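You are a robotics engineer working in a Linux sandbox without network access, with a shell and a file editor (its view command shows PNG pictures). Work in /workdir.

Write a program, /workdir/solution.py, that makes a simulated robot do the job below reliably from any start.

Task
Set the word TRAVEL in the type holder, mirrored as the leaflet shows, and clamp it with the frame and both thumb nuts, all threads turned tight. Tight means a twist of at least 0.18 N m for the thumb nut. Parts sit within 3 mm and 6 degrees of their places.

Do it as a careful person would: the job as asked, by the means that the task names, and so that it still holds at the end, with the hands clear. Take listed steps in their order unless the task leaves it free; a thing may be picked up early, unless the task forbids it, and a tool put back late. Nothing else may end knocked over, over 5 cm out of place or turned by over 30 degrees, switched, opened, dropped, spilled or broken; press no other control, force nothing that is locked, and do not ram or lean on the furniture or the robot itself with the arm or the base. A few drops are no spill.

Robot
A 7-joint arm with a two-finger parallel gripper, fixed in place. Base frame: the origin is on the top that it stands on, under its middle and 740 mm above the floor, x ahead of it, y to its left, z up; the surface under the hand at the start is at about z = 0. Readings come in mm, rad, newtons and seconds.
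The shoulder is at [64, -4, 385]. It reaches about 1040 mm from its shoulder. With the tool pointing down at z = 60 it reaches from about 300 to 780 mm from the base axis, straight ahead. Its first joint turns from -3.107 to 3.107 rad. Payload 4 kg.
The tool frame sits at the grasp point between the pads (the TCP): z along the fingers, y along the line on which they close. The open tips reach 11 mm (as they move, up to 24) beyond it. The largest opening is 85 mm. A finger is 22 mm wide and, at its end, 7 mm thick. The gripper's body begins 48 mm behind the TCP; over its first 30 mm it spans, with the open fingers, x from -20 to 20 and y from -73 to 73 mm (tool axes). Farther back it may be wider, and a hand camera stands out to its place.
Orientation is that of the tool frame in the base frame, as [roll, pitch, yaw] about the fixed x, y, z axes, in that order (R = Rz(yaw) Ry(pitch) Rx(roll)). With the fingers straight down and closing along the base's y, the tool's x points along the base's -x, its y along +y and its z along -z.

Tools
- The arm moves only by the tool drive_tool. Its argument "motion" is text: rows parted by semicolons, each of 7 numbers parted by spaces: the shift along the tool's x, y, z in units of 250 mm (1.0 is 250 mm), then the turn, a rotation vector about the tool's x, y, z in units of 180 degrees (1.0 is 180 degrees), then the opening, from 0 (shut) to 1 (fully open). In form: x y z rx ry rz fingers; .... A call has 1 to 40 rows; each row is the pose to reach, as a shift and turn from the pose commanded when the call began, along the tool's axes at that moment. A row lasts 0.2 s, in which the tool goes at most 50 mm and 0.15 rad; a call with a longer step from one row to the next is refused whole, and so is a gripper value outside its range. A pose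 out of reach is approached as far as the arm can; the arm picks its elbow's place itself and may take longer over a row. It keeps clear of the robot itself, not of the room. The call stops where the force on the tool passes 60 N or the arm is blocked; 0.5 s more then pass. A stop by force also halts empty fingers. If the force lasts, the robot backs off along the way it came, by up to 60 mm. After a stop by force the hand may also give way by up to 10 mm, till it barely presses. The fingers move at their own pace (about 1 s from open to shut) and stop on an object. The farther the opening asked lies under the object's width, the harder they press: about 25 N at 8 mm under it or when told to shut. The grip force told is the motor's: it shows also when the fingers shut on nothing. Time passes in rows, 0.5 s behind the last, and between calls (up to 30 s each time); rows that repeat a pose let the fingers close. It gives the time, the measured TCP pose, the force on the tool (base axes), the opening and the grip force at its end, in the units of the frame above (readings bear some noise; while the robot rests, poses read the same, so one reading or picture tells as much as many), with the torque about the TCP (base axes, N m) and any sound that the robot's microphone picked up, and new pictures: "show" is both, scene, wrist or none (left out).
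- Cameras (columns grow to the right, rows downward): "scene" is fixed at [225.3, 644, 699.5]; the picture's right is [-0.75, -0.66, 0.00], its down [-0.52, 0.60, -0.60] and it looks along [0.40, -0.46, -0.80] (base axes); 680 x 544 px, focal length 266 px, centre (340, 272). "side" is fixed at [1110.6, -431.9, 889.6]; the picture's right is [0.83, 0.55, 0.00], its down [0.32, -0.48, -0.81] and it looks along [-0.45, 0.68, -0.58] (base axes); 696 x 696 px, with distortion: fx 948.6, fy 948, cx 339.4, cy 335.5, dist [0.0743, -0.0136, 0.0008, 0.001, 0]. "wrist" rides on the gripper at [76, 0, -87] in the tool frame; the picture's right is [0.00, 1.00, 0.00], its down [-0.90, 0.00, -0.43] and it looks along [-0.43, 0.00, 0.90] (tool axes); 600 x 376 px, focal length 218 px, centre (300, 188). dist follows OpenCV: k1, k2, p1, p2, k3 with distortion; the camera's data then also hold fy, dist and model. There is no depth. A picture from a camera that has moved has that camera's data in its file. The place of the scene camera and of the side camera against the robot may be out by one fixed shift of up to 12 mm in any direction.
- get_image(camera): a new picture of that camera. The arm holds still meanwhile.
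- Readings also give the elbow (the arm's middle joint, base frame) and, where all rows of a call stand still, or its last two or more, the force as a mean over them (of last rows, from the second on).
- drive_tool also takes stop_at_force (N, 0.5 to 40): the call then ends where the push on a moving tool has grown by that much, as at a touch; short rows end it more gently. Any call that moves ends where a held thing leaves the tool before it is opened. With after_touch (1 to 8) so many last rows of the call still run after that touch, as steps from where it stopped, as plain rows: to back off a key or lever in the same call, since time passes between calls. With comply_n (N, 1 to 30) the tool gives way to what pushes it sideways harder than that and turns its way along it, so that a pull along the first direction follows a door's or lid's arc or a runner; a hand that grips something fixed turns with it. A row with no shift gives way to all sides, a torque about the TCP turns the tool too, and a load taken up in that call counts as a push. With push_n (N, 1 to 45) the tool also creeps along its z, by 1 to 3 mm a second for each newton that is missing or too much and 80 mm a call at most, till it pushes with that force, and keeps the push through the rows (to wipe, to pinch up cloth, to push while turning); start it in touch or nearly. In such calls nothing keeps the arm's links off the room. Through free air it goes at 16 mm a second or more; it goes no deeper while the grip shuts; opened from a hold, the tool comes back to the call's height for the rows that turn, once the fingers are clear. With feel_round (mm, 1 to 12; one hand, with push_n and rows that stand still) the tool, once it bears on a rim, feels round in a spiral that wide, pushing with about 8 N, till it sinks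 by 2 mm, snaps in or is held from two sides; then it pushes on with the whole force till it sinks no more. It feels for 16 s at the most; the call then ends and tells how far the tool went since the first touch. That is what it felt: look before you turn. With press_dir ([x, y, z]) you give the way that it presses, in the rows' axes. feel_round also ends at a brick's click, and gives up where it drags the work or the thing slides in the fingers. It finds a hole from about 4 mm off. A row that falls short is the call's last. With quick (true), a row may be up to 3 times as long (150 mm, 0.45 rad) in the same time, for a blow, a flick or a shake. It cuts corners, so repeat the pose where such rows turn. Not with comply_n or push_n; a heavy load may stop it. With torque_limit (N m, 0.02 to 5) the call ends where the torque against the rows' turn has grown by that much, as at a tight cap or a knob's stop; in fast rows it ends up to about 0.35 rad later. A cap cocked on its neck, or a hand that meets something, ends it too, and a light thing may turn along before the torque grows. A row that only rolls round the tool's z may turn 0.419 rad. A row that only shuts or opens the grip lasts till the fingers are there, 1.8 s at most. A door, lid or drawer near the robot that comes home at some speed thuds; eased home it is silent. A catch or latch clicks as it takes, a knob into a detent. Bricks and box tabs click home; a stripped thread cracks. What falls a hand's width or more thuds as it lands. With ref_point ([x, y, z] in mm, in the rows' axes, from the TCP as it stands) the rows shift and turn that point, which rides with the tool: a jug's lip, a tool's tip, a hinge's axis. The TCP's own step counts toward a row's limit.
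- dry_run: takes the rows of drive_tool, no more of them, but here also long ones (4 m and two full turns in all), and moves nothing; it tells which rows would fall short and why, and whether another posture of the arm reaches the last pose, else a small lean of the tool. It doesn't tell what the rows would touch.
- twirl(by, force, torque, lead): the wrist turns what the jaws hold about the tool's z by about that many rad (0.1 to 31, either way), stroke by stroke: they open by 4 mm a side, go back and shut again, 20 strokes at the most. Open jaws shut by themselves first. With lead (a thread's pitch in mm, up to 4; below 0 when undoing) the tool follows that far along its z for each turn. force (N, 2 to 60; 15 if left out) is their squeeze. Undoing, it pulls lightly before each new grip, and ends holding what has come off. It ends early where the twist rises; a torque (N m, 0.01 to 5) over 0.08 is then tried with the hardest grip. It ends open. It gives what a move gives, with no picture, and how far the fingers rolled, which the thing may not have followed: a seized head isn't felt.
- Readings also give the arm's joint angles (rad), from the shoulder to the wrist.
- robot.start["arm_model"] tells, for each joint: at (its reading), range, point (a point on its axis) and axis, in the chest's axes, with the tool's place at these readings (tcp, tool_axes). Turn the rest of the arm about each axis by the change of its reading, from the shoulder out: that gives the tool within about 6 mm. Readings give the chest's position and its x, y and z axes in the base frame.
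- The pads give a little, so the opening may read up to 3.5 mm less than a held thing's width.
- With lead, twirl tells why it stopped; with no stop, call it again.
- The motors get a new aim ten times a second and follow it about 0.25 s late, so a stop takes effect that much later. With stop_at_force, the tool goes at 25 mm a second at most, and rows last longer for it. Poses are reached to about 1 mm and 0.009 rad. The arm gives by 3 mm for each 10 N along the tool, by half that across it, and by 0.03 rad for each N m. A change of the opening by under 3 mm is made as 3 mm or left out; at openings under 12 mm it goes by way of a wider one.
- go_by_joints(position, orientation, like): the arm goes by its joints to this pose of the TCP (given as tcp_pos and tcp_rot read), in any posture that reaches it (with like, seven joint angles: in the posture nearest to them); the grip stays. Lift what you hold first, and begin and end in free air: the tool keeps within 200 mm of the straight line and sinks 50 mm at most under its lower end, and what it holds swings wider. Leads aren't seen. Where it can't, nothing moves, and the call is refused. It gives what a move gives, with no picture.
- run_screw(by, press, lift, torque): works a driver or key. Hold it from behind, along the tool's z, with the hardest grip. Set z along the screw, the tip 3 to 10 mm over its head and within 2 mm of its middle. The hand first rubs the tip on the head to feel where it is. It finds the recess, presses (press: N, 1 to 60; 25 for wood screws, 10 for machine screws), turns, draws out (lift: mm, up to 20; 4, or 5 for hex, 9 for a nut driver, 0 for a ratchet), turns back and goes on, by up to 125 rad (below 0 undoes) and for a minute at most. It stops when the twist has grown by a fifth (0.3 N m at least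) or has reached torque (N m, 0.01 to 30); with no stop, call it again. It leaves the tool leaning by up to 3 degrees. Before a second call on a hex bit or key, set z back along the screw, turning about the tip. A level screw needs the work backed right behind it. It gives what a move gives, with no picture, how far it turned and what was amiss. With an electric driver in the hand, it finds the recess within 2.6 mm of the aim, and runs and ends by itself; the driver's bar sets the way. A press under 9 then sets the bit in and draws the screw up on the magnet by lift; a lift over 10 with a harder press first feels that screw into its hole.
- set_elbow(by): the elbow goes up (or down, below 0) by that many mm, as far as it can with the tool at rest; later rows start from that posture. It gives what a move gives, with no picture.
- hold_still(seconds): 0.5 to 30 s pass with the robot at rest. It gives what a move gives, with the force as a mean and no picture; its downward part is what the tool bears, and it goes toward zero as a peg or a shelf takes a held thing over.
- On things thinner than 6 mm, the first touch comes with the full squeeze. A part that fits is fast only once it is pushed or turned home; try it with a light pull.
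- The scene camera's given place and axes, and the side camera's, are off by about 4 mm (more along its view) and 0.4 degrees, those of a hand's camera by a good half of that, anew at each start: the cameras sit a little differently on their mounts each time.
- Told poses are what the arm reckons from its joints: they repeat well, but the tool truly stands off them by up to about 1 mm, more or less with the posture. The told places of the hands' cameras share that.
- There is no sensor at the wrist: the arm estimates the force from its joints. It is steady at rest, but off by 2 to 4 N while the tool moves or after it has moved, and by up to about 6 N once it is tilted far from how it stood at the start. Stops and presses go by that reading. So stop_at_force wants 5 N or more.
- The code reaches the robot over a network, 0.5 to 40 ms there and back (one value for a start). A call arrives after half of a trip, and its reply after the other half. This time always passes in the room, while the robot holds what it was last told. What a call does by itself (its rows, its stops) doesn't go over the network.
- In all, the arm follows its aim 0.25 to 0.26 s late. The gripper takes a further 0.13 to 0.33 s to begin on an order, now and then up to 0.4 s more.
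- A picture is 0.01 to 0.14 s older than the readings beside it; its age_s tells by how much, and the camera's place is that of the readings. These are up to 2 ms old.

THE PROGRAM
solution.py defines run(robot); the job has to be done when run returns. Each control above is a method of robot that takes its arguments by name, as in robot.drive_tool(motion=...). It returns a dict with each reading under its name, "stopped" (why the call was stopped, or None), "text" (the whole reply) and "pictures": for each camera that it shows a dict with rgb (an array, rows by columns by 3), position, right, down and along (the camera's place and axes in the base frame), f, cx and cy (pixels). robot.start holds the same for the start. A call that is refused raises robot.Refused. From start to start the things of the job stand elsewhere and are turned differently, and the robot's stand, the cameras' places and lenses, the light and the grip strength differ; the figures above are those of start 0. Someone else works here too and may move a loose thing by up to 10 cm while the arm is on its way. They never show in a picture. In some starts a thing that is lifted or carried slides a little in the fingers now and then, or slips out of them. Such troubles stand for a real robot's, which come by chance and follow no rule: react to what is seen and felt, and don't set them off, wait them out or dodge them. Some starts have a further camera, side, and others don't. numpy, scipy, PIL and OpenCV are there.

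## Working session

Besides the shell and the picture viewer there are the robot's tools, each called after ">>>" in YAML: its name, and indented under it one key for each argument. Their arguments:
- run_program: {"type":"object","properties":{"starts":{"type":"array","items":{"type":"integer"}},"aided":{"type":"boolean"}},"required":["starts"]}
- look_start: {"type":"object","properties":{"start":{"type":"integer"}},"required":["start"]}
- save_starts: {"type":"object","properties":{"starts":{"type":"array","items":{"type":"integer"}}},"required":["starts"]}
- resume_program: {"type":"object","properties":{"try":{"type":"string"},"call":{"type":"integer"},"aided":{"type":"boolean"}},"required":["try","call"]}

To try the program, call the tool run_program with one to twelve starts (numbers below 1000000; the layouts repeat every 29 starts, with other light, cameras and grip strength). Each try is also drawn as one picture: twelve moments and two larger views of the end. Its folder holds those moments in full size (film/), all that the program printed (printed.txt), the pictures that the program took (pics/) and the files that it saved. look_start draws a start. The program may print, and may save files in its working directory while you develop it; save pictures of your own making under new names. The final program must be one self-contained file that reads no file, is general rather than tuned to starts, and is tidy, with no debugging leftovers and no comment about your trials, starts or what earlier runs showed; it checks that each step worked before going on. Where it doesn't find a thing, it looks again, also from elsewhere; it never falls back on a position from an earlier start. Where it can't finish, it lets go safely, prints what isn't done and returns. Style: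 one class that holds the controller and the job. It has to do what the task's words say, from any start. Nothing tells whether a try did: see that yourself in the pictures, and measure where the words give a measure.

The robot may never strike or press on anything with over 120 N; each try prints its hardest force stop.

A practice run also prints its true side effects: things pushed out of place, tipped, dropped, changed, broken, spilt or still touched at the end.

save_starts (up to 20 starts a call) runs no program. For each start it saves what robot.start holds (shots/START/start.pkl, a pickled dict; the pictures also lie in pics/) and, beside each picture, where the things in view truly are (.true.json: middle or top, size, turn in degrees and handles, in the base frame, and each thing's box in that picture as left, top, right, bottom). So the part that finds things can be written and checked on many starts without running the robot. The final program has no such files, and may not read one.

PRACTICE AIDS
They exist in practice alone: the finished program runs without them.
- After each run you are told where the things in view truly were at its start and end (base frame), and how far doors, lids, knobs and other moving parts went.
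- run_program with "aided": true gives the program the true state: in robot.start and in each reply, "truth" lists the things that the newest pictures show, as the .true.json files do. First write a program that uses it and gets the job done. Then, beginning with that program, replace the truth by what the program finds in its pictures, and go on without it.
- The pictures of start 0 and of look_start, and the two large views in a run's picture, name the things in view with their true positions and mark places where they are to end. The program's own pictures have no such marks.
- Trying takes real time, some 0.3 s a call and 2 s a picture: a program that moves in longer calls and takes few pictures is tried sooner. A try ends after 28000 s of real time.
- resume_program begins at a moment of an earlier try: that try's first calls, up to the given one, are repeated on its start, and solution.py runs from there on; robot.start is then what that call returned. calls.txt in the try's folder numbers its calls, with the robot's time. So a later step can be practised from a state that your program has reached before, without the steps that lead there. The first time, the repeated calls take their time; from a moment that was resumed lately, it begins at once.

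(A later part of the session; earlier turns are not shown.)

```bash
cd /workdir && cat dev/p6_arm.py && cat dev/p1_geom.py && cat dev/hooks.py && cat dev/lib.py
```

```text
# ---------------------------------------------------------------- the arm and the hand

# A stance is the hand's x, y, z, yaw and lean. With yaw the camera's side of the hand points that way;
# with lean the hand is turned about the line on which it closes, so that the camera rises.
SHOULDER = np.array([60.0, 0.0, 385.0])
UPPER_ARM, FOREARM, WRIST_TO_TCP, WIDE_OPEN = 420.8, 314.4, 309.5, 85.0

# The joints' limits with some room to spare. The first joint stops short of the pole on the robot's plate.
LIMITS = np.array([(-165, 97), (-125, 125), (-175, 175), (0, 150), (-125, 125), (-112, 112), (-170, 170)], float).T
ROBOT = skin([box((-90, 130), (-145, 205), (70, 100)), box((15, 105), 45, (100, 430)),
              box((-95, -20), (120, 195), (100, 700))], 15)


def tool_pose(stance):
    return level(*stance[:4]) @ turn(x=180) @ turn(y=stance[4])


def stance_of(pose):
    return np.array([*pose[:3, 3], heading(pose[:3, 1]) + 90, np.degrees(np.arctan2(pose[2, 0], -pose[2, 2]))])


def raised(stance, height):
    return stance + [0, 0, height, 0, 0]


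def wrist_of(stance):
    """The wrist's centre, from the shoulder."""
    return apply(tool_pose(stance), [0, 0, -WRIST_TO_TCP]) - SHOULDER


def tool_at(joints):
    """The tool's pose at these joint angles."""
    q1, q2, q3, q4, q5, q6, q7 = joints
    elbow = level(*SHOULDER, q1) @ turn(y=q2) @ level(0, -11.8, 0, -q3) @ shift(0, 13, UPPER_ARM)
    return elbow @ turn(y=q4) @ level(0, 0, FOREARM, -q5) @ turn(y=q6) @ level(0, 0, WRIST_TO_TCP, 180 - q7)


def postures(stance, margin=0.0):
    """The sets of joint angles that give this stance with the elbow straight up, that far within the limits."""
    wrist = wrist_of(stance)
    if not 250 + margin < np.linalg.norm(wrist) < 728 - margin or np.hypot(*wrist[:2]) < 170:
        return []
    bend = np.arccos(np.clip((wrist @ wrist - UPPER_ARM ** 2 - FOREARM ** 2) / (2 * UPPER_ARM * FOREARM), -1, 1))
    q1, q4 = heading(wrist), np.degrees(bend)
    q2 = heading([wrist[2], np.hypot(*wrist[:2])]) - heading([UPPER_ARM / FOREARM + np.cos(bend), np.sin(bend)])
    hand = turn(y=-q2 - q4) @ turn(z=-q1) @ tool_pose(stance)
    q5 = -heading(hand[:2, 2]) if np.hypot(*hand[:2, 2]) > 0.05 else 0.0
    hand = turn(z=q5) @ hand
    q6 = heading([hand[2, 2], hand[0, 2]])
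    q7 = 180 - heading((turn(y=-q6) @ hand)[:2, 0])
    both = wrap(np.array([[q1, q2, 0, q4, q5, q6, q7], [q1, q2, 0, q4, q5 + 180, -q6, q7 + 180]]))
    return [joints for joints in both if (LIMITS[0] + margin < joints).all() and (joints < LIMITS[1] - margin).all()]


def reachable(stance, margin):
    return bool(postures(stance, margin))


def strain(stance):
    """How far the wrist is wound at this stance."""
    return min((abs(joints[4]) + abs(joints[6]) for joints in postures(stance)), default=360)


@lru_cache(maxsize=None)
def hand_boxes(opening):
    """The hand in its own axes: tight around the finger ends, with room to spare around all else."""
    tip, pad = finger_tip(opening), opening / 2
    fingers = [box(11, sorted((side * pad, side * (pad + thickness))), (tip - far, tip - near))
               for side in (-1, 1) for thickness, near, far in ((7.5, 0, 18), (13, 18, 34))]
    return np.array(fingers + [
        box(20, pad + 32, (-60, tip - 34)), box(22, 66 + opening / 7, (-92, -30)), box(42, 49, (-152, -70)),
        box(52, 52, (-360, -150)), box((38, 106), 25, (-122, -77)), box((38, 105), 49, (-180, -130)),
        box((-75, -38), 23, (-129, -81))])


def lowest(tool, opening, held=None):
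    """The height of the lowest point of the hand and what it holds."""
    low = (hand_boxes(opening) * tool[2, :3]).min(1).sum(1).min() + tool[2, 3]
    return low if held is None else min(low, apply(tool @ held.grip, shape_of(held.kind).cloud)[:, 2].min())


def clearance(tool, opening, cloud, held=None):
    """How far the hand and what it holds keep from the cloud of obstacles, counted up to 20 mm."""
    gap = 20.0
    bodies = [(tool, hand_boxes(opening))] + ([] if held is None else [(tool @ held.grip, shape_of(held.kind).boxes)])
    for pose, boxes in bodies:
        points = apply(inverse(pose), cloud)
        points = points[((points > np.min(boxes, (0, 1)) - gap) & (points < np.max(boxes, (0, 1)) + gap)).all(1)]
        gap = min(gap, box_distance(points, boxes).min()) if len(points) else gap
    return gap


def descent_clearance(tool, opening, cloud):
    return min(clearance(shift(z=height) @ tool, opening, cloud) for height in (0, 12, 24))


def between(a, b, most):
    """Evenly spaced points from a (left out) to b, no more than that far apart in any one of their numbers."""
    return np.linspace(a, b, int(np.ceil(max(1, *abs(b - a) / most))) + 1)[1:]


def change(start, goal):
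    """From one stance to another, turning the short way round."""
    return np.r_[(goal - start)[:3], wrap(goal - start)[3:]]


def straight(start, goal, step):
    """The tool's poses on the straight way from one stance to another."""
    return [tool_pose(stance) for stance in between(start, start + change(start, goal), [step] * 3 + [5, 5])]


def sweep(a, b):
    """The tool's poses on the way from one posture to another, with all joints turning evenly."""
    return [tool_at(joints) for joints in between(np.array(a), np.array(b), [1.2] * 4 + [2, 2, 4])]


def plan_route(start, joints, goal, opening, cloud, held, floor):
    """A way by the joints from the start stance to above the goal: up and across, by a detour if need be.

    Returns the postures to pass and the stance at their end, or None if all ways are blocked.
    """
    @lru_cache(maxsize=None)
    def free(a, b, floor):
        tools = sweep(a, b)
        return all(lowest(tool, opening, held) > floor and clearance(tool, opening, cloud, held) > 6
                   for tool in tools[2::5] + tools)

    @lru_cache(maxsize=None)
    def departures(height):
        lift = floor + height - start_height
        ways = postures(raised(start, lift), -11) if lift > 2 else [joints]
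        ways = [(*way[:6], np.clip(joints[6] + wrap(way[6] - joints[6]), *LIMITS[:, 6])) for way in ways]
        return [way for way in ways if free(tuple(joints), way, min(floor, start_height - 5))]

    @lru_cache(maxsize=None)
    def arrivals(height):
        end = raised(goal, max(0.0, floor + height - lowest(tool_pose(goal), opening, held)))
        clear = all(clearance(tool_pose(stance), opening, cloud, held) > 2 for stance in between(goal, end, 15))
        return [(tuple(way), end) for way in postures(end) if clear]

    def detoured(a, b, offset):
        middle = (tool_at(a) + tool_at(b))[:3, 3] / 2 + offset
        return [[a, (*way[:6], twist), b] for way in postures(np.r_[middle, heading(middle - SHOULDER), 0])
                for twist in ((a[6] + b[6]) / 2, a[6], b[6])]

    start_height = lowest(tool_pose(start), opening, held)
    detours = [None] + [offset for size in (60, 130, 220) for offset in ring(size, 0, 8)]
    for heights in ((10, 35, 65), (10, 35, 65, 105, 170, 280)):
        for detour, (first, last) in product(detours, sorted(product(heights, repeat=2), key=sum)):
            pairs = product(departures(first), arrivals(last))
            for a, (b, end) in sorted(pairs, key=lambda pair: abs(pair[0][4] - pair[1][0][4])):
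                for way in [[a, b]] if detour is None else detoured(a, b, detour):
                    if all(free(p, q, floor) for p, q in zip(way, way[1:])):
                        return np.array(way), end
    return None


def grip_faces(part):
    """For each way to take the part: the line to close on, the width, and points of the side that the pads meet."""
    if part.kind == "frame":
        return [((0, 1, 0), 36, grid(x + spread(-9, 9, 2), [0], [22.5, 24, 25.5])) for x in (0, -25, 25, -45, 45)]
    if part.kind == "nut":
        return [(axis, 26, grid([0], [0], spread(1, 13, 0.5))) for axis in ring(1, 0, 24)[:12]]
    return [((0, 1, 0), 20, grid(spread(-7.5, 7.5, 1), [0], spread(0.5, 15.5, 1))),
            ((1, 0, 0), 16, grid([0], spread(-9.5, 9.5, 1), spread(0.5, 15.5, 1)))]


def quarter_turns(part, closing):
    """No turn, and the quarter turns about the closing line that bring a fallen part nearest to standing upright."""
    ups = {angle: (turn(*(closing * angle)) @ part.pose)[2, 2] for angle in (-90, 90)}
    return [0] + [angle for angle, up in ups.items() if up > max(ups.values()) - 0.5 and not upright(part)]


def carrying_grips(part):
    """Ways to pick the part up in order to set it down elsewhere, a fallen part with a quarter turn.

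    Each is a cost, the stance, the part's width and the turn about the closing line; the cheapest come first.
    """
    grips = []
    body = apply(part.pose, shape_of(part.kind).cloud)
    for (axis, width, side), flip in product(grip_faces(part), (-90, 90)):
        if abs(part.pose[2, :3] @ axis) > 0.3:
            continue
        yaw, side = heading(part.pose[:3, :3] @ axis) + flip, apply(part.pose, side)
        off_centre = np.linalg.norm((side.mean(0) - body.mean(0))[:2])
        closing = tool_pose([0, 0, 0, yaw, 0])[:3, 1]
        for angle, lean in product(quarter_turns(part, closing), range(-45, 56, 5)):
            if not -45 <= lean + angle <= 55 or (part.kind == "frame" and not -25 <= lean <= 40):
                continue
            axes = tool_pose([0, 0, 0, yaw, lean])[:3, :3]
            offsets = grid(range(-8, 9), [0], range(-4, 13))
            tips = side.mean(0) + offsets @ axes.T
            corners = tips[:, None] + np.array([[-11], [11]]) * axes[:, 0]
            room = np.min([(corners @ up).min(1) - (body @ up).min()
                           for up in (np.eye(3)[2], turn(*(closing * angle))[2, :3])], 0)
            local = (side - tips[:, None]) @ axes
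            cover = np.clip(np.minimum(11 - abs(local[..., 0]), -local[..., 2]) / 3, 0, 1).mean(1)
            costs = 2 / np.minimum(cover + 1e-3, 0.7) + 0.5 * np.maximum(6 - room, 0) + 0.1 * abs(offsets[:, 0])
            costs += 0.03 * (abs(lean) + abs(lean + angle)) + 0.1 * off_centre - 0.02 * room
            costs += 0 if angle or upright(part) else 30
            for best in {np.where(room > least, costs, np.inf).argmin() for least in (1.5, 13)}:
                if room[best] > 1.5 and cover[best] > 0.08:
                    stance = np.r_[tips[best] - finger_tip(width) * axes[:, 2], yaw, lean]
                    grips.append((costs[best], stance, width, angle))
    return sorted(grips, key=lambda grip: grip[0])


def setting_grips(part):
    """Ways to take an upright part from straight above, fit for putting it in its place: cost, stance and width."""
    if part.kind == "frame":
        ways = [(cost, x, 19, yaw, 36) for cost, x in ((0, 0), (2, -15), (2, 15)) for yaw in (0, 180)]
    elif part.kind == "nut":
        ways = [(cost, 0, z, yaw, 26) for cost, z in ((0, 3.5), (4, 7)) for yaw in range(0, 360, 15)]
    else:
        ways = [(cost, -5.5, z, yaw, 20) for cost, z in ((0, 9.5), (2, 11.3), (6, 13.2)) for yaw in (0, 180)]
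    return [(cost, stance_of(part.pose @ level(x, 0, z + finger_tip(width), yaw) @ turn(x=180)), width)
            for cost, x, z, yaw, width in ways]
"""Set TRAVEL in the type holder, lay the clamp frame over it and tighten both thumb nuts.

Lengths are in mm and angles in degrees. A pose is a 4 x 4 matrix in the robot's base frame.
The holder's own axes are X along the slot and Y toward the handle. A sort's own axes are
X across the letter, Y toward the letter's top and Z from its foot to its face.
"""
from collections import Counter
from functools import lru_cache, partial
from itertools import product
from types import SimpleNamespace

import cv2
import numpy as np
from scipy.optimize import least_squares
from scipy.spatial import cKDTree
from scipy.spatial.transform import Rotation


# ---------------------------------------------------------------- geometry

def shift(x=0.0, y=0.0, z=0.0):
    pose = np.eye(4)
    pose[:3, 3] = x, y, z
    return pose


def turn(x=0.0, y=0.0, z=0.0):
    pose = np.eye(4)
    pose[:3, :3] = cv2.Rodrigues(np.radians([x, y, z]))[0]
    return pose


def level(x, y, z, yaw):
    return shift(x, y, z) @ turn(z=yaw)


def inverse(pose):
    back = np.eye(4)
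    back[:3, :3] = pose[:3, :3].T
    back[:3, 3] = -pose[:3, 3] @ pose[:3, :3]
    return back


def apply(pose, points):
    return np.asarray(points, float) @ pose[:3, :3].T + pose[:3, 3]


def rotation_of(pose):
    return Rotation.from_matrix(pose[:3, :3]).as_rotvec(degrees=True)


def heading(vector):
    return np.degrees(np.arctan2(vector[1], vector[0]))


def wrap(angle):
    return (angle + 180) % 360 - 180


def apart(a, b):
    """Level distance between the origins of two poses."""
    return np.linalg.norm(a[:2, 3] - b[:2, 3])


def box(x, y, z):
    """A box as its two corners; a single number stands for a span on both sides of zero."""
    return np.array([(-span, span) if np.isscalar(span) else span for span in (x, y, z)], float).T


def grid(*axes):
    return np.stack(np.meshgrid(*axes, indexing="ij"), -1).reshape(-1, len(axes)).astype(float)


def spread(low, high, step):
    return np.linspace(low, high, int(np.ceil((high - low) / step)) + 1)


def ring(radius, z, count=24, x=0.0, y=0.0):
    angle = np.arange(count) * 2 * np.pi / count
    return np.stack([x + radius * np.cos(angle), y + radius * np.sin(angle), np.full(count, z)], 1)


def box_distance(points, boxes):
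    """Signed distance from each point to the nearest of the boxes."""
    boxes = np.asarray(boxes)
    out = np.maximum(boxes[:, 0] - points[:, None], points[:, None] - boxes[:, 1])
    return (np.linalg.norm(np.maximum(out, 0), axis=2) + np.minimum(out.max(2), 0)).min(1)


def ray_entry(eye, points, corners):
    """The share of the way from the eye to each point at which it enters the box; infinite where it doesn't."""
    a, b = (corners[:, None] - eye) / (points - eye + 1e-9)
    enter, leave = np.minimum(a, b).max(1), np.maximum(a, b).min(1)
    return np.where((enter < leave) & (leave > 0) & (enter < 1), enter, np.inf)


def hidden(eye, points, boxes):
    """Which points have one of the boxes between them and the eye."""
    return np.any([np.isfinite(ray_entry(eye, points, corners + [[0.4], [-0.4]])) for corners in boxes], 0)


def outline(*loops, step=2.5):
    """Points along closed polygons, each with its tangent, as rows of six numbers."""
    rows = []
    for loop in loops:
        loop = np.asarray(loop, float)
        for a, b in zip(loop, np.roll(loop, -1, 0)):
            length = np.linalg.norm(b - a)
            count = max(1, int(length / step))
            rows += [[*(a + (b - a) * (k + 0.5) / count), *((b - a) / length)] for k in range(count)]
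    return np.array(rows)


def rectangle(x, y, z):
    (x0, y0, _), (x1, y1, _) = box(x, y, z)
    return [(x0, y0, z), (x1, y0, z), (x1, y1, z), (x0, y1, z)]


def circle(radius, z, count=12, x=0.0, y=0.0):
    """A polygon whose sides touch the circle at their middles."""
    return ring(radius / np.cos(np.pi / count), z, count, x, y)


def skin(boxes, step):
    """Points all over the faces of the boxes."""
    clouds = [grid(*[spread(low, high, step) for low, high in corners.T]) for corners in boxes]
    return np.vstack([points[(points[:, None] == corners).any((1, 2))] for points, corners in zip(clouds, boxes)])


# ================= dev hooks (not part of the final program)
import os, pickle, time, traceback, functools
np.set_printoptions(suppress=True, linewidth=200, precision=2)
LOG = open("log.txt", "w"); HELD = []; STATE = dict(n=0, pics=0, truth={})
def log(*a):
    print(*a, file=LOG, flush=True)
def brief(x, self=None):
    if isinstance(x, SimpleNamespace) and hasattr(x, "kind"):
        p = x.pose if self is None or self.holder is None else inverse(self.holder) @ x.pose
        return f"<{x.kind} {p[:3,3].round(1).tolist()} {heading(p[:3,0]):.1f}{'' if upright(x) else ' fallen'}>"
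    if isinstance(x, SimpleNamespace): return "<view>"
    if isinstance(x, (list, tuple)): return "[" + ", ".join(brief(y, self) for y in x) + "]"
    if isinstance(x, np.ndarray): return str(np.round(x, 1).tolist()) if x.size < 7 else f"<{x.shape}>"
    if isinstance(x, (float, np.floating)): return f"{x:.2f}"
    return str(x)
DEPTH = [0]
def trace(name, after=None):
    f = getattr(Typesetter, name)
    @functools.wraps(f)
    def g(self, *a, **k):
        pre = "  " * DEPTH[0]; log(f"{pre}{name} {brief(a, self)} t={self.reply['t']:.0f} call={STATE['n']} pic={STATE['pics']}"); DEPTH[0] += 1
        try:
            r = f(self, *a, **k)
        except Exception as e:
            log(f"{pre}!! {name}: {e}"); raise
        finally:
            DEPTH[0] -= 1
        if r is not None or after: log(f"{pre}-> {brief(r, self)} {after(self) if after else ''}")
        return r
    setattr(Typesetter, name, g)
def here(s):
    T = inverse(s.holder) @ s.tool
    return f"tcp(H) {T[:3,3].round(1).tolist()} F(H) {(np.array(s.reply['wrist_force']) @ s.holder[:3,:3]).round(1).tolist()} w {s.reply['gripper_width']} {(s.reply['stopped'] or '')[:40]}"
def held(s):
    g = s.held.grip; t = STATE['truth']; out = f"grip {g[:3,3].round(2).tolist()} pitch {np.degrees(np.arcsin(g[0,2])):.1f}"
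    c = apply(s.tool @ g, [0, 0, {'nut': 7, 'frame': 13}.get(s.held.kind, 11.5)])
    for x in t:
        if np.linalg.norm(np.array(x['centre']) - c) < 9: out += f" truth-est(tool) {((np.array(x['centre']) - c) @ s.tool[:3,:3]).round(1).tolist()} tilt {x['tilt']}"
    return out
for n in "locate_holder locate_leaflet examine examine_frame find pick shift_part set_down fetch set_sort lay_frame start_nut tighten_nut recover recognise_fallen".split(): trace(n)
trace("calibrate", lambda s: f"{stance_of(s.holder)[:3].round(1)} {heading(s.holder[:3,0]):.2f} mount {s.mount} wood {s.wood}")
trace("survey", lambda s: " ".join(brief(p, s) + (f"{p.sure:.2f}" if p.kind == 'spot' else '') for p in s.loose))
trace("check_holder", lambda s: f"row {brief(s.row, s)} frame {brief(s.frame, s)} nuts {brief(list(s.nuts.values()), s)} tight {s.tight}")
trace("feel", here); trace("release", here); trace("measure_held", held)
_pic = Typesetter.picture
def picture(self):
    v = _pic(self)
    if self.held: HELD.append(dict(pic=STATE['pics'], kind=self.held.kind, tool=v.tool, camera=v.camera, grip=self.held.grip.copy(), w=v.opening, truth=STATE['truth'])); pickle.dump(HELD, open("held.pkl", "wb"))
    return v
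Typesetter.picture = picture
class Spy:
    def __init__(s, r): s.r = r; s.start = r.start; s.Refused = r.Refused
    def __getattr__(s, n):
        def f(**k):
            try: r = getattr(s.r, n)(**k)
            except s.Refused as e:
                log('      REFUSED', n, e, JOB[0].joints.round(), np.degrees(k.get('like', [])).round(), np.round(k.get('position', []))); raise
            STATE['n'] += 1
            if n == 'go_by_joints' and abs(np.degrees(r['joint angles']) - np.degrees(k['like'])).max() > 15: log('      POSTURE', np.degrees(r['joint angles']).round(), np.degrees(k['like']).round())
            if n == 'get_image':
                STATE['pics'] += 1; t = r.get('truth') or []; STATE['truth'] = t['things'] if isinstance(t, dict) else t
            if n == 'twirl': log('      twirl', r['tcp_pos'], r['gripper_width'], '|', r['stopped'], '|', [l for l in r['text'].split('\n') if not l.startswith(('t:', 'tcp', 'wrist_f', 'moment', 'gripper', 'joint', 'elbow', 'chest', 'truth'))])
            elif r.get('stopped') and 'as much as was asked' not in r['stopped']: log('      STOP', r['stopped'], r.get('gripper_width'))
            if 'elbow' in r and JOB and JOB[0].leaflet is not None:
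                T = shift(*r['tcp_pos']); T[:3, :3] = Rotation.from_euler('xyz', r['tcp_rot']).as_matrix()
                w = apply(T, [0, 0, -WRIST_TO_TCP]); e = np.array(r['elbow'])
                pts = np.vstack([np.linspace(SHOULDER, e, 12), np.linspace(e, w, 12)])
                d = cKDTree(apply(JOB[0].leaflet, LEAFLET.cloud)).query(pts)[0].min()
                STATE['arm'] = min(STATE.get('arm', 999), d)
                if d < 80: log(f'      ARM-LEAFLET {d:.0f}')
            return r
        return f
JOB = []
_attempt = Typesetter.attempt
def attempt(self, name, step):
    if name not in ("check the holder", "recover", "withdraw"):
        pickle.dump({k: v for k, v in self.__dict__.items() if k not in ("robot", "reply", "open_view")}, open(f"state_{STATE['n']}.pkl", "wb"))
    return _attempt(self, name, step)
Typesetter.attempt = attempt
def run(robot):
    t0 = time.process_time()
    if robot.start['t'] > 0:
        robot.start.setdefault("pictures", {}); 
        if "wrist" not in robot.start["pictures"]: robot.start["pictures"]["wrist"] = robot.get_image(camera="wrist")["pictures"]["wrist"]
    job = Typesetter(Spy(robot)); JOB.append(job)
    if robot.start['t'] > 0:
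        path = open('/workdir/dev/resume.txt').read().strip(); job.__dict__.update(pickle.load(open(path, 'rb'))); STATE['n'] = int(path.split('_')[-1][:-4])
    if os.path.exists('/workdir/dev/inject.py'): exec(open('/workdir/dev/inject.py').read(), globals())
    try:
        job.work()
    except Exception:
        log(traceback.format_exc()); print(traceback.format_exc()[-600:])
    print(f"cpu {time.process_time() - t0:.0f} t {job.reply['t']:.0f} calls {STATE['n']} pics {STATE['pics']} arm {STATE.get('arm', 0):.0f}")
import sys,glob,os,pickle,time,json; sys.path.insert(0,'/workdir/dev')
from util import sheet,load,loadpic,dataset,DATA
for _f in sorted(glob.glob('/workdir/dev/p[0-9]*.py')): exec(compile(open(_f).read(),_f,'exec'))
def toolpose(tcp,rot):
    T=shift(*tcp); T[:3,:3]=Rotation.from_euler('xyz',rot).as_matrix(); return T
def views_of(run):
    m=dataset(run); V=[]
    for t in m['tags']:
        v=make_view(t['pic'],toolpose(t['tcp'],t['rot']),85); v.tag=t['tag']; v.info=t['info']; V.append(v)
    c=run+'/calib.pkl'
    if os.path.exists(c):
        m['holder'],m['mount']=load(c)
        for v in V: v.camera=v.told@m['mount']
    return m,V
def logview(r):
    v=make_view(r['pictures']['wrist'],toolpose(r['tcp_pos'],r['tcp_rot']),r['gripper_width']); v.tag=r['tag']; return v
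def img(v): return np.ascontiguousarray(v.rgb[:,:,::-1]).astype(np.uint8)
def draw(v,pts,k=2,col=(0,255,0),im=None):
    if im is None: im=cv2.resize(img(v),None,fx=k,fy=k,interpolation=cv2.INTER_CUBIC)
    for q in project(v,pts).reshape(-1,2):
        if abs(q).max()<1e4 and q.min()>0: im[max(0,int(q[1]*k)):int(q[1]*k)+1,max(0,int(q[0]*k)):int(q[0]*k)+1]=col
    return im
def xyy(T): return np.round([*T[:3,3],heading(T[:3,0])],1)
np.set_printoptions(suppress=True,linewidth=200,precision=2)
def wood_of(V,H):
    pts=apply(H,grid(spread(-400,200,10),spread(-150,100,10),[0]))
    return np.median(np.vstack([sample(v.colour,project(v,pts[in_sight(v,pts)])) for v in V if v.tag=='survey']),0)
def true_holder(s):
    import layouts
    T=layouts.things(s); c,hy,_,_=layouts.holder(T); return T,level(c[0],c[1],0,hy)
_AM=pickle.load(open('/workdir/shots/0/start.pkl','rb'))
def fk(q,start=_AM):
    m=start['arm_model']; T=np.eye(4)
    for p,ax,at,a in zip(m['point'],m['axis'],m['at'],q):
        p=np.array(p,float); T=T@shift(*p)@turn(*(np.array(ax)*np.degrees(a-at)))@shift(*-p)
    E=shift(*m['tcp']); E[:3,:3]=np.array(m['tool_axes']).T
    return shift(*start['chest position'])@T@E
def run_views(run,mount=None):
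    """views of a run's wrist pictures (index = pic counter; 0 = start)"""
    V=[]; seat=None
    for f in sorted(glob.glob(run+'/pics/*wrist.png')):
        j=json.load(open(f[:-3]+'json')); j['rgb']=cv2.imread(f)[:,:,::-1]
        told=shift(*j['position']); told[:3,:3]=np.stack([j[n] for n in ('right','down','along')],1)
        if seat is None:
            s=pickle.load(open('/workdir/shots/0/start.pkl','rb')); p=s['pictures']['wrist']
            t0=shift(*p['position']); t0[:3,:3]=np.stack([p[n] for n in ('right','down','along')],1)
            seat=inverse(toolpose(s['tcp_pos'],s['tcp_rot']))@t0
        v=make_view(j,told@inverse(seat),85); v.file=f
        if mount is not None: v.camera=v.told@nudge(mount)
        V.append(v)
    return V
class Views:
    """lazy views of a run's wrist pictures (index = pic counter); .job() gives a saved state"""
    def __init__(s,run):
        s.run='/workdir/runs/'+run; s.files=sorted(glob.glob(s.run+'/pics/*wrist.png'),key=lambda f:int(os.path.basename(f).split('_')[0]))
        s.states=sorted(int(f.split('_')[-1][:-4]) for f in glob.glob(s.run+'/state_*.pkl'))
        s.st=s.job(); p=_AM['pictures']['wrist']; t0=shift(*p['position']); t0[:3,:3]=np.stack([p[n] for n in ('right','down','along')],1)
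        s.seat=inverse(toolpose(_AM['tcp_pos'],_AM['tcp_rot']))@t0
    def job(s,call=None):
        J=Typesetter.__new__(Typesetter); J.__dict__.update(pickle.load(open(f"{s.run}/state_{s.states[-1] if call is None else call}.pkl",'rb'))); return J
    def __getitem__(s,i):
        f=s.files[i]; j=json.load(open(f[:-3]+'json')); j['rgb']=cv2.imread(f)[:,:,::-1]
        told=shift(*j['position']); told[:3,:3]=np.stack([j[n] for n in ('right','down','along')],1)
        v=make_view(j,told@inverse(s.seat),85); v.camera=v.told@nudge(s.st.mount); return v
```

```bash
cd /workdir && sed -n 245,425p dev/p7_job.py
```

```text
                view.camera = view.told
            holder, mount, share = fit_edges(views, start, HOLDER, (12, 8, 4, 2, 2, 2), mount=np.zeros(6))
            if len(views) >= 3 and share > 0.45:
                break
        else:
            raise RuntimeError("the holder's edges don't fit")
        self.holder, self.mount = holder, mount
        for view in high_views:
            view.camera = view.told @ nudge(mount)
        self.leaflet = fit_edges(high_views, self.leaflet, LEAFLET, (4, 3, 2))[0]
        table = apply(holder, grid(spread(-350, 200, 10), spread(-150, 100, 10), [0]))
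        colours = [sample(view.colour, project(view, table[in_sight(view, table)])) for view in views + high_views]
        self.wood = np.median(np.vstack(colours), 0)

    def prepare(self):
        self.locate_holder()
        self.calibrate(self.locate_leaflet())

    # ------------------------------------------------------------ finding the parts

    def surface(self, points):
        """The height of the table, or of the holder and the frame on it, at these points."""
        local = apply(inverse(self.holder), points)[:, :2]
        boxes = HOLDER.boxes + ([corners + [0, 0, BAR_TOP] for corners in FRAME.boxes] if self.frame else [])
        return np.max([high[2] * ((local >= low[:2]) & (local <= high[:2])).all(1) for low, high in boxes], 0)

    def levels_at(self, place):
        """The heights on which a thing near this place may rest."""
        levels = set(self.surface(place + ring(10, 0, 8)))
        levels |= {floor for top, floor in ((0, BOARD_TOP), (SLOT_TOP, SLOT_FLOOR)) if top in levels}
        return sorted(levels)

    def lump_at(self, place, kind="spot", sure=1.0):
        return SimpleNamespace(kind=kind, pose=shift(*place[:2], self.surface([place])[0]), sure=sure)

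    def spots_in(self, views, middle, size):
        """Small brass things in a square of the table, each with how sure it is."""
        side = spread(-size, size, 3.0)
        points = grid(side, side, [0]) + [middle[0], middle[1], 0]
        brass = map_table(views, [brassiness(view.colour, self.wood) for view in views],
                          points + np.outer(self.surface(points) + 12, [0, 0, 1]), self.leaflet)
        plain = map_table(views, [plain_wood(view, self.wood) for view in views], points, self.leaflet)
        brass, plain = (np.nan_to_num(values).reshape(len(side), -1) for values in (brass, plain))
        blob = cv2.GaussianBlur(brass, (0, 0), 2) - cv2.GaussianBlur(brass, (0, 0), 7)
        sure = blob * (0.1 + cv2.GaussianBlur(plain, (0, 0), 9))
        peaks = np.flatnonzero((blob == cv2.dilate(blob, np.ones((11, 11)))) & (blob > 0.2))
        peaks = peaks[box_distance(apply(inverse(self.holder), points[peaks]), [WORK_AREA]) < 0]
        spots = [self.lump_at(points[index], sure=sure.flat[index]) for index in peaks]
        fixed = [*self.row, *self.nuts.values()]
        return [spot for spot in spots if all(gap_to(part, centre_of(spot)) > 14 for part in fixed)]

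    def survey(self):
        """Look over the whole work area, each time from other places, and note the brass things and the frame."""
        views = self.overlook(STRETCHES, (0, 45, -45)[self.surveys % 3])
        self.surveys += 1
        known = [part for part in self.loose if part.kind not in ("spot", "frame", "other")]
        self.loose = [next((part for part in known if gap_to(part, centre_of(spot)) < 10), spot)
                      for spot in self.spots_in(views, apply(self.holder, WORK_AREA.mean(0)), 560)]
        if not self.frame:
            frame, score = max((find_frame(view, self.wood) for view in views), key=lambda found: found[1])
            if score > 0.5:
                self.loose.append(SimpleNamespace(kind="frame", pose=frame))

    def recognise(self, views, place):
        """The kind and pose of the upright sort or flat nut at this place, or None."""
        levels = self.levels_at(place)
        kind, pose, score = read_sort(views, place, levels)
        if score < 0.8:
            fits = [fit_edges(views, shift(*place[:2], z), NUT, (10, 6, 3, 2, 2), (0, 1, 2)) for z in levels]
            kind, (pose, _, share) = "nut", max(fits, key=lambda fit: fit[2])
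            if share < 0.7:
                return None
        rest = min(levels, key=lambda z: abs(z - pose[2, 3]))
        if abs(rest - pose[2, 3]) > 2.8:
            return kind, pose
        pose[2, 3] = rest
        fit = fit_edges(views, pose, NUT, (2,), (0, 1)) if kind == "nut" else fit_glyph(views, pose, kind, (0, 1, 5))
        return kind, fit[0]

    def recognise_fallen(self, views, place):
        """Look at a thing from all sides: the kind and pose if it is a fallen sort or nut, or None."""
        rest = self.levels_at(place)[-1] - 4
        if fit_fallen(views, place[:2], rest, self.wood)[2] < 0.5:
            return None
        middle = np.r_[place[:2], rest + 10]
        more = [self.view_near(middle + offset, middle + ring(25, 0, 6), (0, 30)) for offset in ring(70, 145, 4)]
        kind, pose, score = fit_fallen(views + [view for view in more if view], place[:2], rest, self.wood)
        return (kind, pose) if score > 0.65 else None

    def examine(self, place):
        """Look closely at a place and renew what is known of the brass things there. Returns them, nearest first."""
        top = self.surface(place + ring(25, 0, 8)).max()
        views = self.stereo(np.r_[place[:2], 0] + ring(35, top + 13, 8), 145)
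        spots = [spot for spot in self.spots_in(views, place, 90) if gap_to(spot, place) < 48]
        spots.sort(key=lambda spot: gap_to(spot, place))
        self.loose = [part for part in self.loose if part.kind == "frame" or gap_to(part, place) > 36
                      and all(gap_to(part, centre_of(spot)) > 16 for spot in spots)] + spots
        for spot in spots:
            seen = self.recognise(views, centre_of(spot))
            if seen is None and gap_to(spot, place) < 20:
                seen = self.recognise_fallen(views, centre_of(spot)) or ("other", spot.pose)
            if seen:
                self.loose = [part for part in self.loose if part.kind != seen[0] or part.kind not in GLYPHS]
                spot.kind, spot.pose = seen
        return spots

    def examine_frame(self, frame):
        """Measure the frame afresh near where it was seen last. Returns it in a list, if it is still there."""
        views = self.stereo(apply(frame.pose, grid([-118, 118], [-22, 22], [13])), 220)
        starts = [frame.pose] + [pose for pose, score in (find_frame(view, self.wood) for view in views) if score > 0.5]
        pose, _, share = max((fit_edges(views, start, FRAME, (10, 6, 4, 3, 2, 2), range(6)) for start in starts),
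                             key=lambda fit: fit[2])
        if abs(pose[2, 3]) < 3.5 and pose[2, 2] > 0.999:
            pose = fit_edges(views, level(*pose[:2, 3], 0, heading(pose[:3, 0])), FRAME, (2, 2))[0]
        frame.pose = pose
        if share > 0.55:
            return [frame]
        self.forget(frame)
        return []

    def forget(self, part):
        self.loose = [other for other in self.loose if other is not part]

    def look_at(self, part):
        """Returns what is now known to lie where the part was seen last."""
        try:
            return self.examine_frame(part) if part.kind == "frame" else self.examine(centre_of(part))
        except RuntimeError as trouble:
            print(f"Passing a thing over: {trouble}.")
            self.forget(part)
            self.loose.append(self.lump_at(centre_of(part), "other"))
            return []

    def candidates(self, kind, doubtful):
        """The things that may be a part of this kind, the likeliest group of them."""
        spots = [part for part in self.loose if part.kind == "spot" and kind != "frame"]
        return ([part for part in self.loose if part.kind == kind]
                or [spot for spot in spots if spot.sure > 0.15]
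                or [part for part in self.loose if part.kind == "sort" and kind in GLYPHS]
                or sorted(spots, key=lambda spot: -spot.sure)[:doubtful])

    def find(self, kind):
        """A loose part of this kind, freshly measured; for a letter it may be a fallen sort, yet to be read."""
        surveys, fresh = 0, []
        for _ in range(80):
            parts = self.candidates(kind, doubtful=min(surveys, 1))
            for part in fresh:
                if part.kind != "spot" and any(part is other for other in parts):
                    return part
            if parts:
                fresh = self.look_at(min(parts, key=lambda part: gap_to(part, self.stance)))
            elif surveys < 3:
                self.survey()
                surveys += 1
            else:
                break
        raise RuntimeError(f"no {kind} is to be found")

    # ------------------------------------------------------------ checking the work

    def read_row(self, views):
        """The sorts that stand rightly in the slot, from the word's first letter on."""
        row = []
        for index, letter in enumerate(WORD):
            seat = self.holder @ shift(seat_x(index), 0, SLOT_FLOOR)
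            pose, score = max((fit_glyph(views, seat @ shift(x), letter) for x in (0, -2.5, -5)), key=lambda fit: fit[1])
            off = inverse(seat) @ pose
            x, y, z = off[:3, 3]
            if score < 0.8 or not -7 < x < 2.5 or abs(y) > 2.5 or abs(z) > 2.5 or abs(heading(off[:3, 0])) > 5:
                break
            pose[2, 3] = SLOT_FLOOR
            row.append(SimpleNamespace(kind=letter, pose=fit_glyph(views, pose, letter, (0, 1, 5))[0]))
        return row

    def frame_sits(self, views):
        seat, holes = self.holder @ shift(z=BAR_TOP), grid([-STUD_X, STUD_X], [0], [0])
        self.frame.pose, _, share = fit_edges(views, seat, FRAME, (6, 4, 3, 2, 2), range(6))
        return share > 0.4 and abs(apply(inverse(seat) @ self.frame.pose, holes) - holes).max() < 2.5

    def nut_stands_high(self, views, side):
        starts = [self.holder @ shift(side * STUD_X, 0, z) for z in (NUT_SEAT, STUD_TOP)]
```

```bash
cd /workdir && cat dev/p2_cam.py dev/p3_holder.py dev/p5_leaflet.py
```

```text
# ---------------------------------------------------------------- pictures

def finger_tip(opening):
    """How far the finger tips reach beyond the TCP."""
    return np.interp(opening, [20, 36, 60, 85], [24.3, 23.1, 19.0, 11.1])


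def make_view(picture, tool, opening):
    """A wrist picture with its camera pose, and its colours as redness, yellowness and brightness."""
    told = shift(*picture["position"])
    axes = np.stack([picture[name] for name in ("right", "down", "along")], 1)
    told[:3, :3] = Rotation.from_matrix(axes).as_matrix()
    rgb = np.asarray(picture["rgb"])[..., :3].astype(np.float32)
    red, green, blue = np.log(cv2.GaussianBlur(rgb, (0, 0), 0.8) + 4).transpose(2, 0, 1)
    view = SimpleNamespace(rgb=rgb, colour=np.dstack([red - green, green - blue, green]), told=told,
                           camera=told, focal=picture["f"], tool=tool, opening=opening,
                           centre=np.array([picture["cx"], picture["cy"]]))
    finger, palm = project(view, apply(tool, [(11, opening / 2, finger_tip(opening)), (30, 0, -48)]))
    row, column = np.indices(rgb.shape[:2])
    aside = abs(column - view.centre[0]) - abs(finger[0] - view.centre[0])
    top = finger[1] - 8 + np.clip(aside - 45, 0, 120) * 0.5
    view.free = ~((row > top) & (aside > -5)) & (row < palm[1] - 8)
    view.free[:3] = view.free[:, :3] = view.free[:, -3:] = False
    return view


def project(view, points, camera=None):
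    local = apply(inverse(view.camera if camera is None else camera), points)
    return view.centre + view.focal * local[..., :2] / np.maximum(local[..., 2:], 1e-3)


def ground(view, pixels, z):
    """Where the rays through these pixels meet the level z."""
    flat = (np.asarray(pixels, float) - view.centre) / view.focal
    ray = flat @ view.camera[:3, :2].T + view.camera[:3, 2]
    eye = view.camera[:3, 3]
    return eye + ray * (z - eye[2]) / np.minimum(ray[..., 2:], -1e-3)


def sample(image, pixels):
    """The image's values at these pixels, which may come in an array of any shape."""
    flat = np.clip(pixels.reshape(-1, 2) - 0.5, -9, 9999).astype(np.float32)
    block = np.resize(flat, (len(flat) // 1024 + 1, 1024, 2))
    values = cv2.remap(image, block, None, cv2.INTER_LINEAR, borderMode=cv2.BORDER_REPLICATE)
    return values.reshape(-1, *image.shape[2:])[:len(flat)].reshape(*pixels.shape[:-1], *image.shape[2:])


def in_sight(view, points):
    return sample(view.free.astype(np.float32), project(view, points)) > 0.99


def placed(poses, points):
    """Points as they lie for each row (x, y, yaw) of the poses."""
    poses, points = np.asarray(poses, float), np.asarray(points, float)
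    flat = (points[:, 0] + 1j * points[:, 1]) * np.exp(1j * np.radians(poses[:, 2:])) + poses[:, :1] + 1j * poses[:, 1:2]
    return np.stack([flat.real, flat.imag, np.broadcast_to(points[:, 2], flat.shape)], -1)


def probe(view, poses, points):
    """Mean colour at a group of points for each of the poses; NaN where the group is mostly out of sight."""
    world = placed(poses, points)
    seen = in_sight(view, world)
    total = (sample(view.colour, project(view, world)) * seen[..., None]).sum(1)
    return total / np.where(seen.mean(1) >= 0.5, seen.sum(1), np.nan)[:, None]


def match_edges(view, pose, shape, reach):
    """Pair the shape's visible edge points with edges in the picture, up to reach pixels away.

    Returns the points, the pixels found for them, the edges' normals and the share that was found.
    """
    world = apply(pose, shape.edges[:, :3])
    eye = apply(inverse(pose), view.camera[:3, 3])
    edges = shape.edges[in_sight(view, world) & ~hidden(eye, shape.edges[:, :3], shape.boxes)]
    if len(edges) < 4:
        return np.zeros((0, 3)), np.zeros((0, 2)), np.zeros((0, 2)), 0.0
    at = project(view, apply(pose, edges[:, :3]))
    along = project(view, apply(pose, edges[:, :3] + 0.1 * edges[:, 3:])) - at
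    along /= np.linalg.norm(along, axis=1, keepdims=True) + 1e-12
    normal = along[:, ::-1] * [1, -1]
    span = np.arange(-4 * reach - 11, 4 * reach + 12) / 4
    line = at[:, None] + normal[:, None] * span[:, None]
    profile = sum(sample(view.rgb, line + side * along[:, None]) for side in (-1, 0, 1)) / 3
    step = np.linalg.norm(profile[:, 6:] - profile[:, :-6], axis=2)
    span, each = span[3:-3], np.arange(len(at))
    expected = np.zeros(len(at))
    if reach > 2:
        slides = grid(*[np.arange(-reach, reach + 0.1, 0.5)] * 2)
        slides = slides[np.linalg.norm(slides, axis=1) <= reach]
        index = np.rint((slides @ normal.T - span[0]) * 4).astype(int)
        expected = normal @ slides[np.sqrt(step)[each, index].sum(1).argmax()]
    width = min(reach, 3)
    peak = (step * np.exp(-0.5 * ((span - expected[:, None]) / width) ** 2)).argmax(1).clip(2, len(span) - 3)
    before, top, after = step[each, peak - 2], step[each, peak], step[each, peak + 2]
    offset = span[peak] + 0.5 * np.clip(0.5 * (before - after) / np.minimum(before - 2 * top + after, -1e-6), -1, 1)
    found = (top > 10) & (abs(offset - expected) < width)
    return edges[found, :3], (at + normal * offset[:, None])[found], normal[found], found.mean()


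def nudge(values):
    return shift(*values[:3]) @ turn(*values[3:])


def fit_edges(views, pose, shape, reaches, free=(0, 1, 5), mount=None):
    """Move the pose in its free ways (shifts 0 to 2, turns 3 to 5) till the shape's edges lie on the pictures'.

    With a mount (three shifts and three turns), the camera's seat on the hand is fitted as well.
    Returns the pose, the mount and the share of the visible edge points that lie on a picture's edge.
    """
    free, share = list(free), 0.0

    def moved(x):
        values = np.zeros(6)
        values[free] = x[:len(free)]
        return pose @ nudge(values)

    def misfit(x):
        there, seat = moved(x), x[len(free):]
        errors = [((project(view, apply(there, points), view.told @ nudge(seat) if len(seat) else None) - pixels)
                   * normals).sum(1) for view, (points, pixels, normals, _) in zip(views, matches)]
        return np.concatenate(errors + [0.02 * x[:len(free)], 0.05 * seat[:3], 0.5 * seat[3:]])

    for reach in reaches:
        matches = [match_edges(view, pose, shape, reach) for view in views]
        if sum(len(match[0]) for match in matches) < 8:
            return pose, mount, 0.0
        result = least_squares(misfit, np.r_[np.zeros(len(free)), [] if mount is None else mount],
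                               loss="soft_l1" if reach > 2 else "cauchy", f_scale=0.2 * min(reach, 4), max_nfev=15)
        pose = moved(result.x)
        share = np.mean(abs(result.fun) < 0.7) * np.mean([match[3] for match in matches if match[3]])
        if mount is not None:
            mount = result.x[len(free):]
            for view in views:
                view.camera = view.told @ nudge(mount)
    return pose, mount, share


# ---------------------------------------------------------------- the holder

BAR_TOP, SLOT_FLOOR, SLOT_TOP, SLOT_END = 24.0, 30.0, 42.0, 48.6
STUD_X, STUD_TOP, NUT_SEAT = 95.0, 35.7, 29.0
BOARD_TOP = 6.0
HOLDER = SimpleNamespace(
    edges=outline(rectangle(109.5, 18.5, 24), rectangle(53.5, 17.6, 42), rectangle(49.2, 10.65, 42),
                  *[circle(1.9, 35.8, 8, x) for x in (-STUD_X, STUD_X)],
                  *[circle(3.3, 14.4, 12, x, y) for x in (-116, 116) for y in (-28, 28)]),
    boxes=[box(125, 37, (0, 12)), box(109.5, 18.5, (12, 24)), box(53.5, 17.6, (24, 42)),
           box(11, (43, 121), (9, 31)), box(5, (18, 43), (14, 24))]
    + [box((x - 3, x + 3), 3, (24, STUD_TOP)) for x in (-STUD_X, STUD_X)])
HOLDER.cloud = skin([np.array([[*low[:2], high[2]], high]) for low, high in HOLDER.boxes], 5)


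def holder_scores(view, poses):
    """How much each pose looks like the holder: a red handle square to a grey bar, with wood around both."""
    handle = [probe(view, poses, grid([-4, 4], ys, [28])) for ys in ([54, 66], [84, 100])]
    beside = [probe(view, poses, grid([x], [60, 80, 100], [10])) for x in (-30, 30)]
    bar = [probe(view, poses, grid(xs, [-9, 9], [z])) for xs, z in (([-102, -85], 24), ([-40, 0, 40], 42), ([85, 102], 24))]
    around = [probe(view, poses, points) for points in (
        grid([-100, -70], [-32, 32], [12]), grid([70, 100], [-32, 32], [12]), grid([-121, 121], [-9, 9], [12]))]
    redness = np.min(handle, 0)[:, 0] - np.max(beside, 0)[:, 0]
    greyness = np.min(around, 0)[:, 1] - np.max(bar, 0)[:, 1]
    return np.nan_to_num(np.sqrt(np.maximum(redness / 0.3, 0) * np.maximum(greyness / 0.3, 0)))


def find_holder(view):
    """The best pose for the holder in this view, and its score."""
    redness = view.colour[..., 0]
    red = (redness > np.median(redness[view.free]) + 0.15) & view.free & (view.colour[..., 2] > 3.3)
    spots = ground(view, np.argwhere(red)[:, ::-1] + 0.5, 28)[:, :2]
    spots = np.unique(np.rint(spots[np.linalg.norm(spots, axis=1) < 1000] / 8) * 8, axis=0)[:2500]
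    if not len(spots):
        return None, 0.0
    yaws = np.arange(0, 360, 4.0)
    back = placed(grid([0], [0], yaws), [(0, -80, 0)])[:, 0, :2]
    poses = np.column_stack([(spots[:, None] + back).reshape(-1, 2), np.tile(yaws, len(spots))])
    poses = poses[holder_scores(view, poses).argmax()] + grid(spread(-8, 8, 2), spread(-8, 8, 2), spread(-4, 4, 1))
    scores = holder_scores(view, poses)
    x, y, yaw = poses[scores >= 0.9 * scores.max()].mean(0)
    return level(x, y, 0, yaw), scores.max()


# ---------------------------------------------------------------- the leaflet

# Its own axes start at the middle of its front edge: X along that edge, Y toward its back.
LEAFLET_HALF, LEAFLET_HEIGHT, LEAFLET_RIDGE, LEAFLET_DEPTH = 210.0, 265.0, 146.0, 193.0


def on_leaflet(xs, shares):
    """Points of the leaflet's face, by their place along it and their share of its height."""
    return grid(xs, shares) @ [[1, 0, 0], [0, LEAFLET_RIDGE, LEAFLET_HEIGHT]]


LEAFLET = SimpleNamespace(edges=outline(on_leaflet([-LEAFLET_HALF, LEAFLET_HALF], [0.005, 1])[[0, 1, 3, 2]], step=8),
                          boxes=[box(1, (50, 51), (0, 1))])
LEAFLET.cloud = np.vstack([
    outline(rectangle(LEAFLET_HALF + 5, (LEAFLET_RIDGE * share - 6, LEAFLET_DEPTH - 40 * share), LEAFLET_HEIGHT * share),
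            step=10)[:, :3] for share in spread(0, 1.02, 0.035)])


def leaflet_scores(view, poses):
    """How much whiter it is inside the leaflet than outside: at its two corners, its sides and along its front."""
    low, along = [0.03, 0.08, 0.14, 0.2], np.arange(0, 81, 20)
    pairs = [(on_leaflet(side * (190 - along), [0.02]), on_leaflet(side * (222 + along / 2), [0.02])) for side in (-1, 1)]
    pairs += [(on_leaflet([side * 204], low), on_leaflet([side * 219], low)) for side in (-1, 1)]
    pairs += [(on_leaflet(x + along, [0.02]), grid(x + along, [-9], [0])) for x in (-190, -90, 10, 110)]
    return np.array([(probe(view, poses, outside) - probe(view, poses, inside)) @ [1, 1, -0.2] for inside, outside in pairs])


def find_leaflet(views, holder):
    """The best pose for the leaflet standing behind the holder's handle, and its score. A corner has to show."""
    near = grid(spread(-240, 160, 10), spread(90, 290, 5), spread(-24, 24, 2))
    poses = np.column_stack([apply(holder, near * [1, 1, 0])[:, :2], near[:, 2] + heading(holder[:3, 0])])
    for _ in range(2):
        parts = np.array([leaflet_scores(view, poses) for view in views])
        seen = np.isfinite(parts).any(0)
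        parts = np.where(seen, np.nansum(parts, 0) / np.maximum(np.isfinite(parts).sum(0), 1), np.inf).clip(max=0.35)
        scores = (parts.min(0) + (parts * seen).mean(0)) / 2 * (seen[:2] & seen[2:4]).any(0) * (seen[4:].sum(0) > 2)
        best = poses[scores.argmax()]
        poses = best + grid(spread(-12, 12, 2), spread(-8, 8, 2), spread(-3, 3, 1))
    return level(best[0], best[1], 0, best[2]), scores.max()


def behind_leaflet(leaflet, eye, points):
    """Which points lie under the leaflet or have it between them and the eye."""
    eye, points = apply(inverse(leaflet), eye), apply(inverse(leaflet), points)
    normals = np.array([[1, 0, 0], [-1, 0, 0], [0, -1, LEAFLET_RIDGE / LEAFLET_HEIGHT],
                        [0, 1, (LEAFLET_DEPTH - LEAFLET_RIDGE) / LEAFLET_HEIGHT]])
    slopes = (points - eye) @ normals.T + 1e-9
    cuts = (np.array([LEAFLET_HALF, LEAFLET_HALF, 0, LEAFLET_DEPTH]) + 6 - normals @ eye) / slopes
    return np.where(slopes < 0, cuts, 0).max(1) < np.where(slopes > 0, cuts, 1).min(1).clip(max=1)
```

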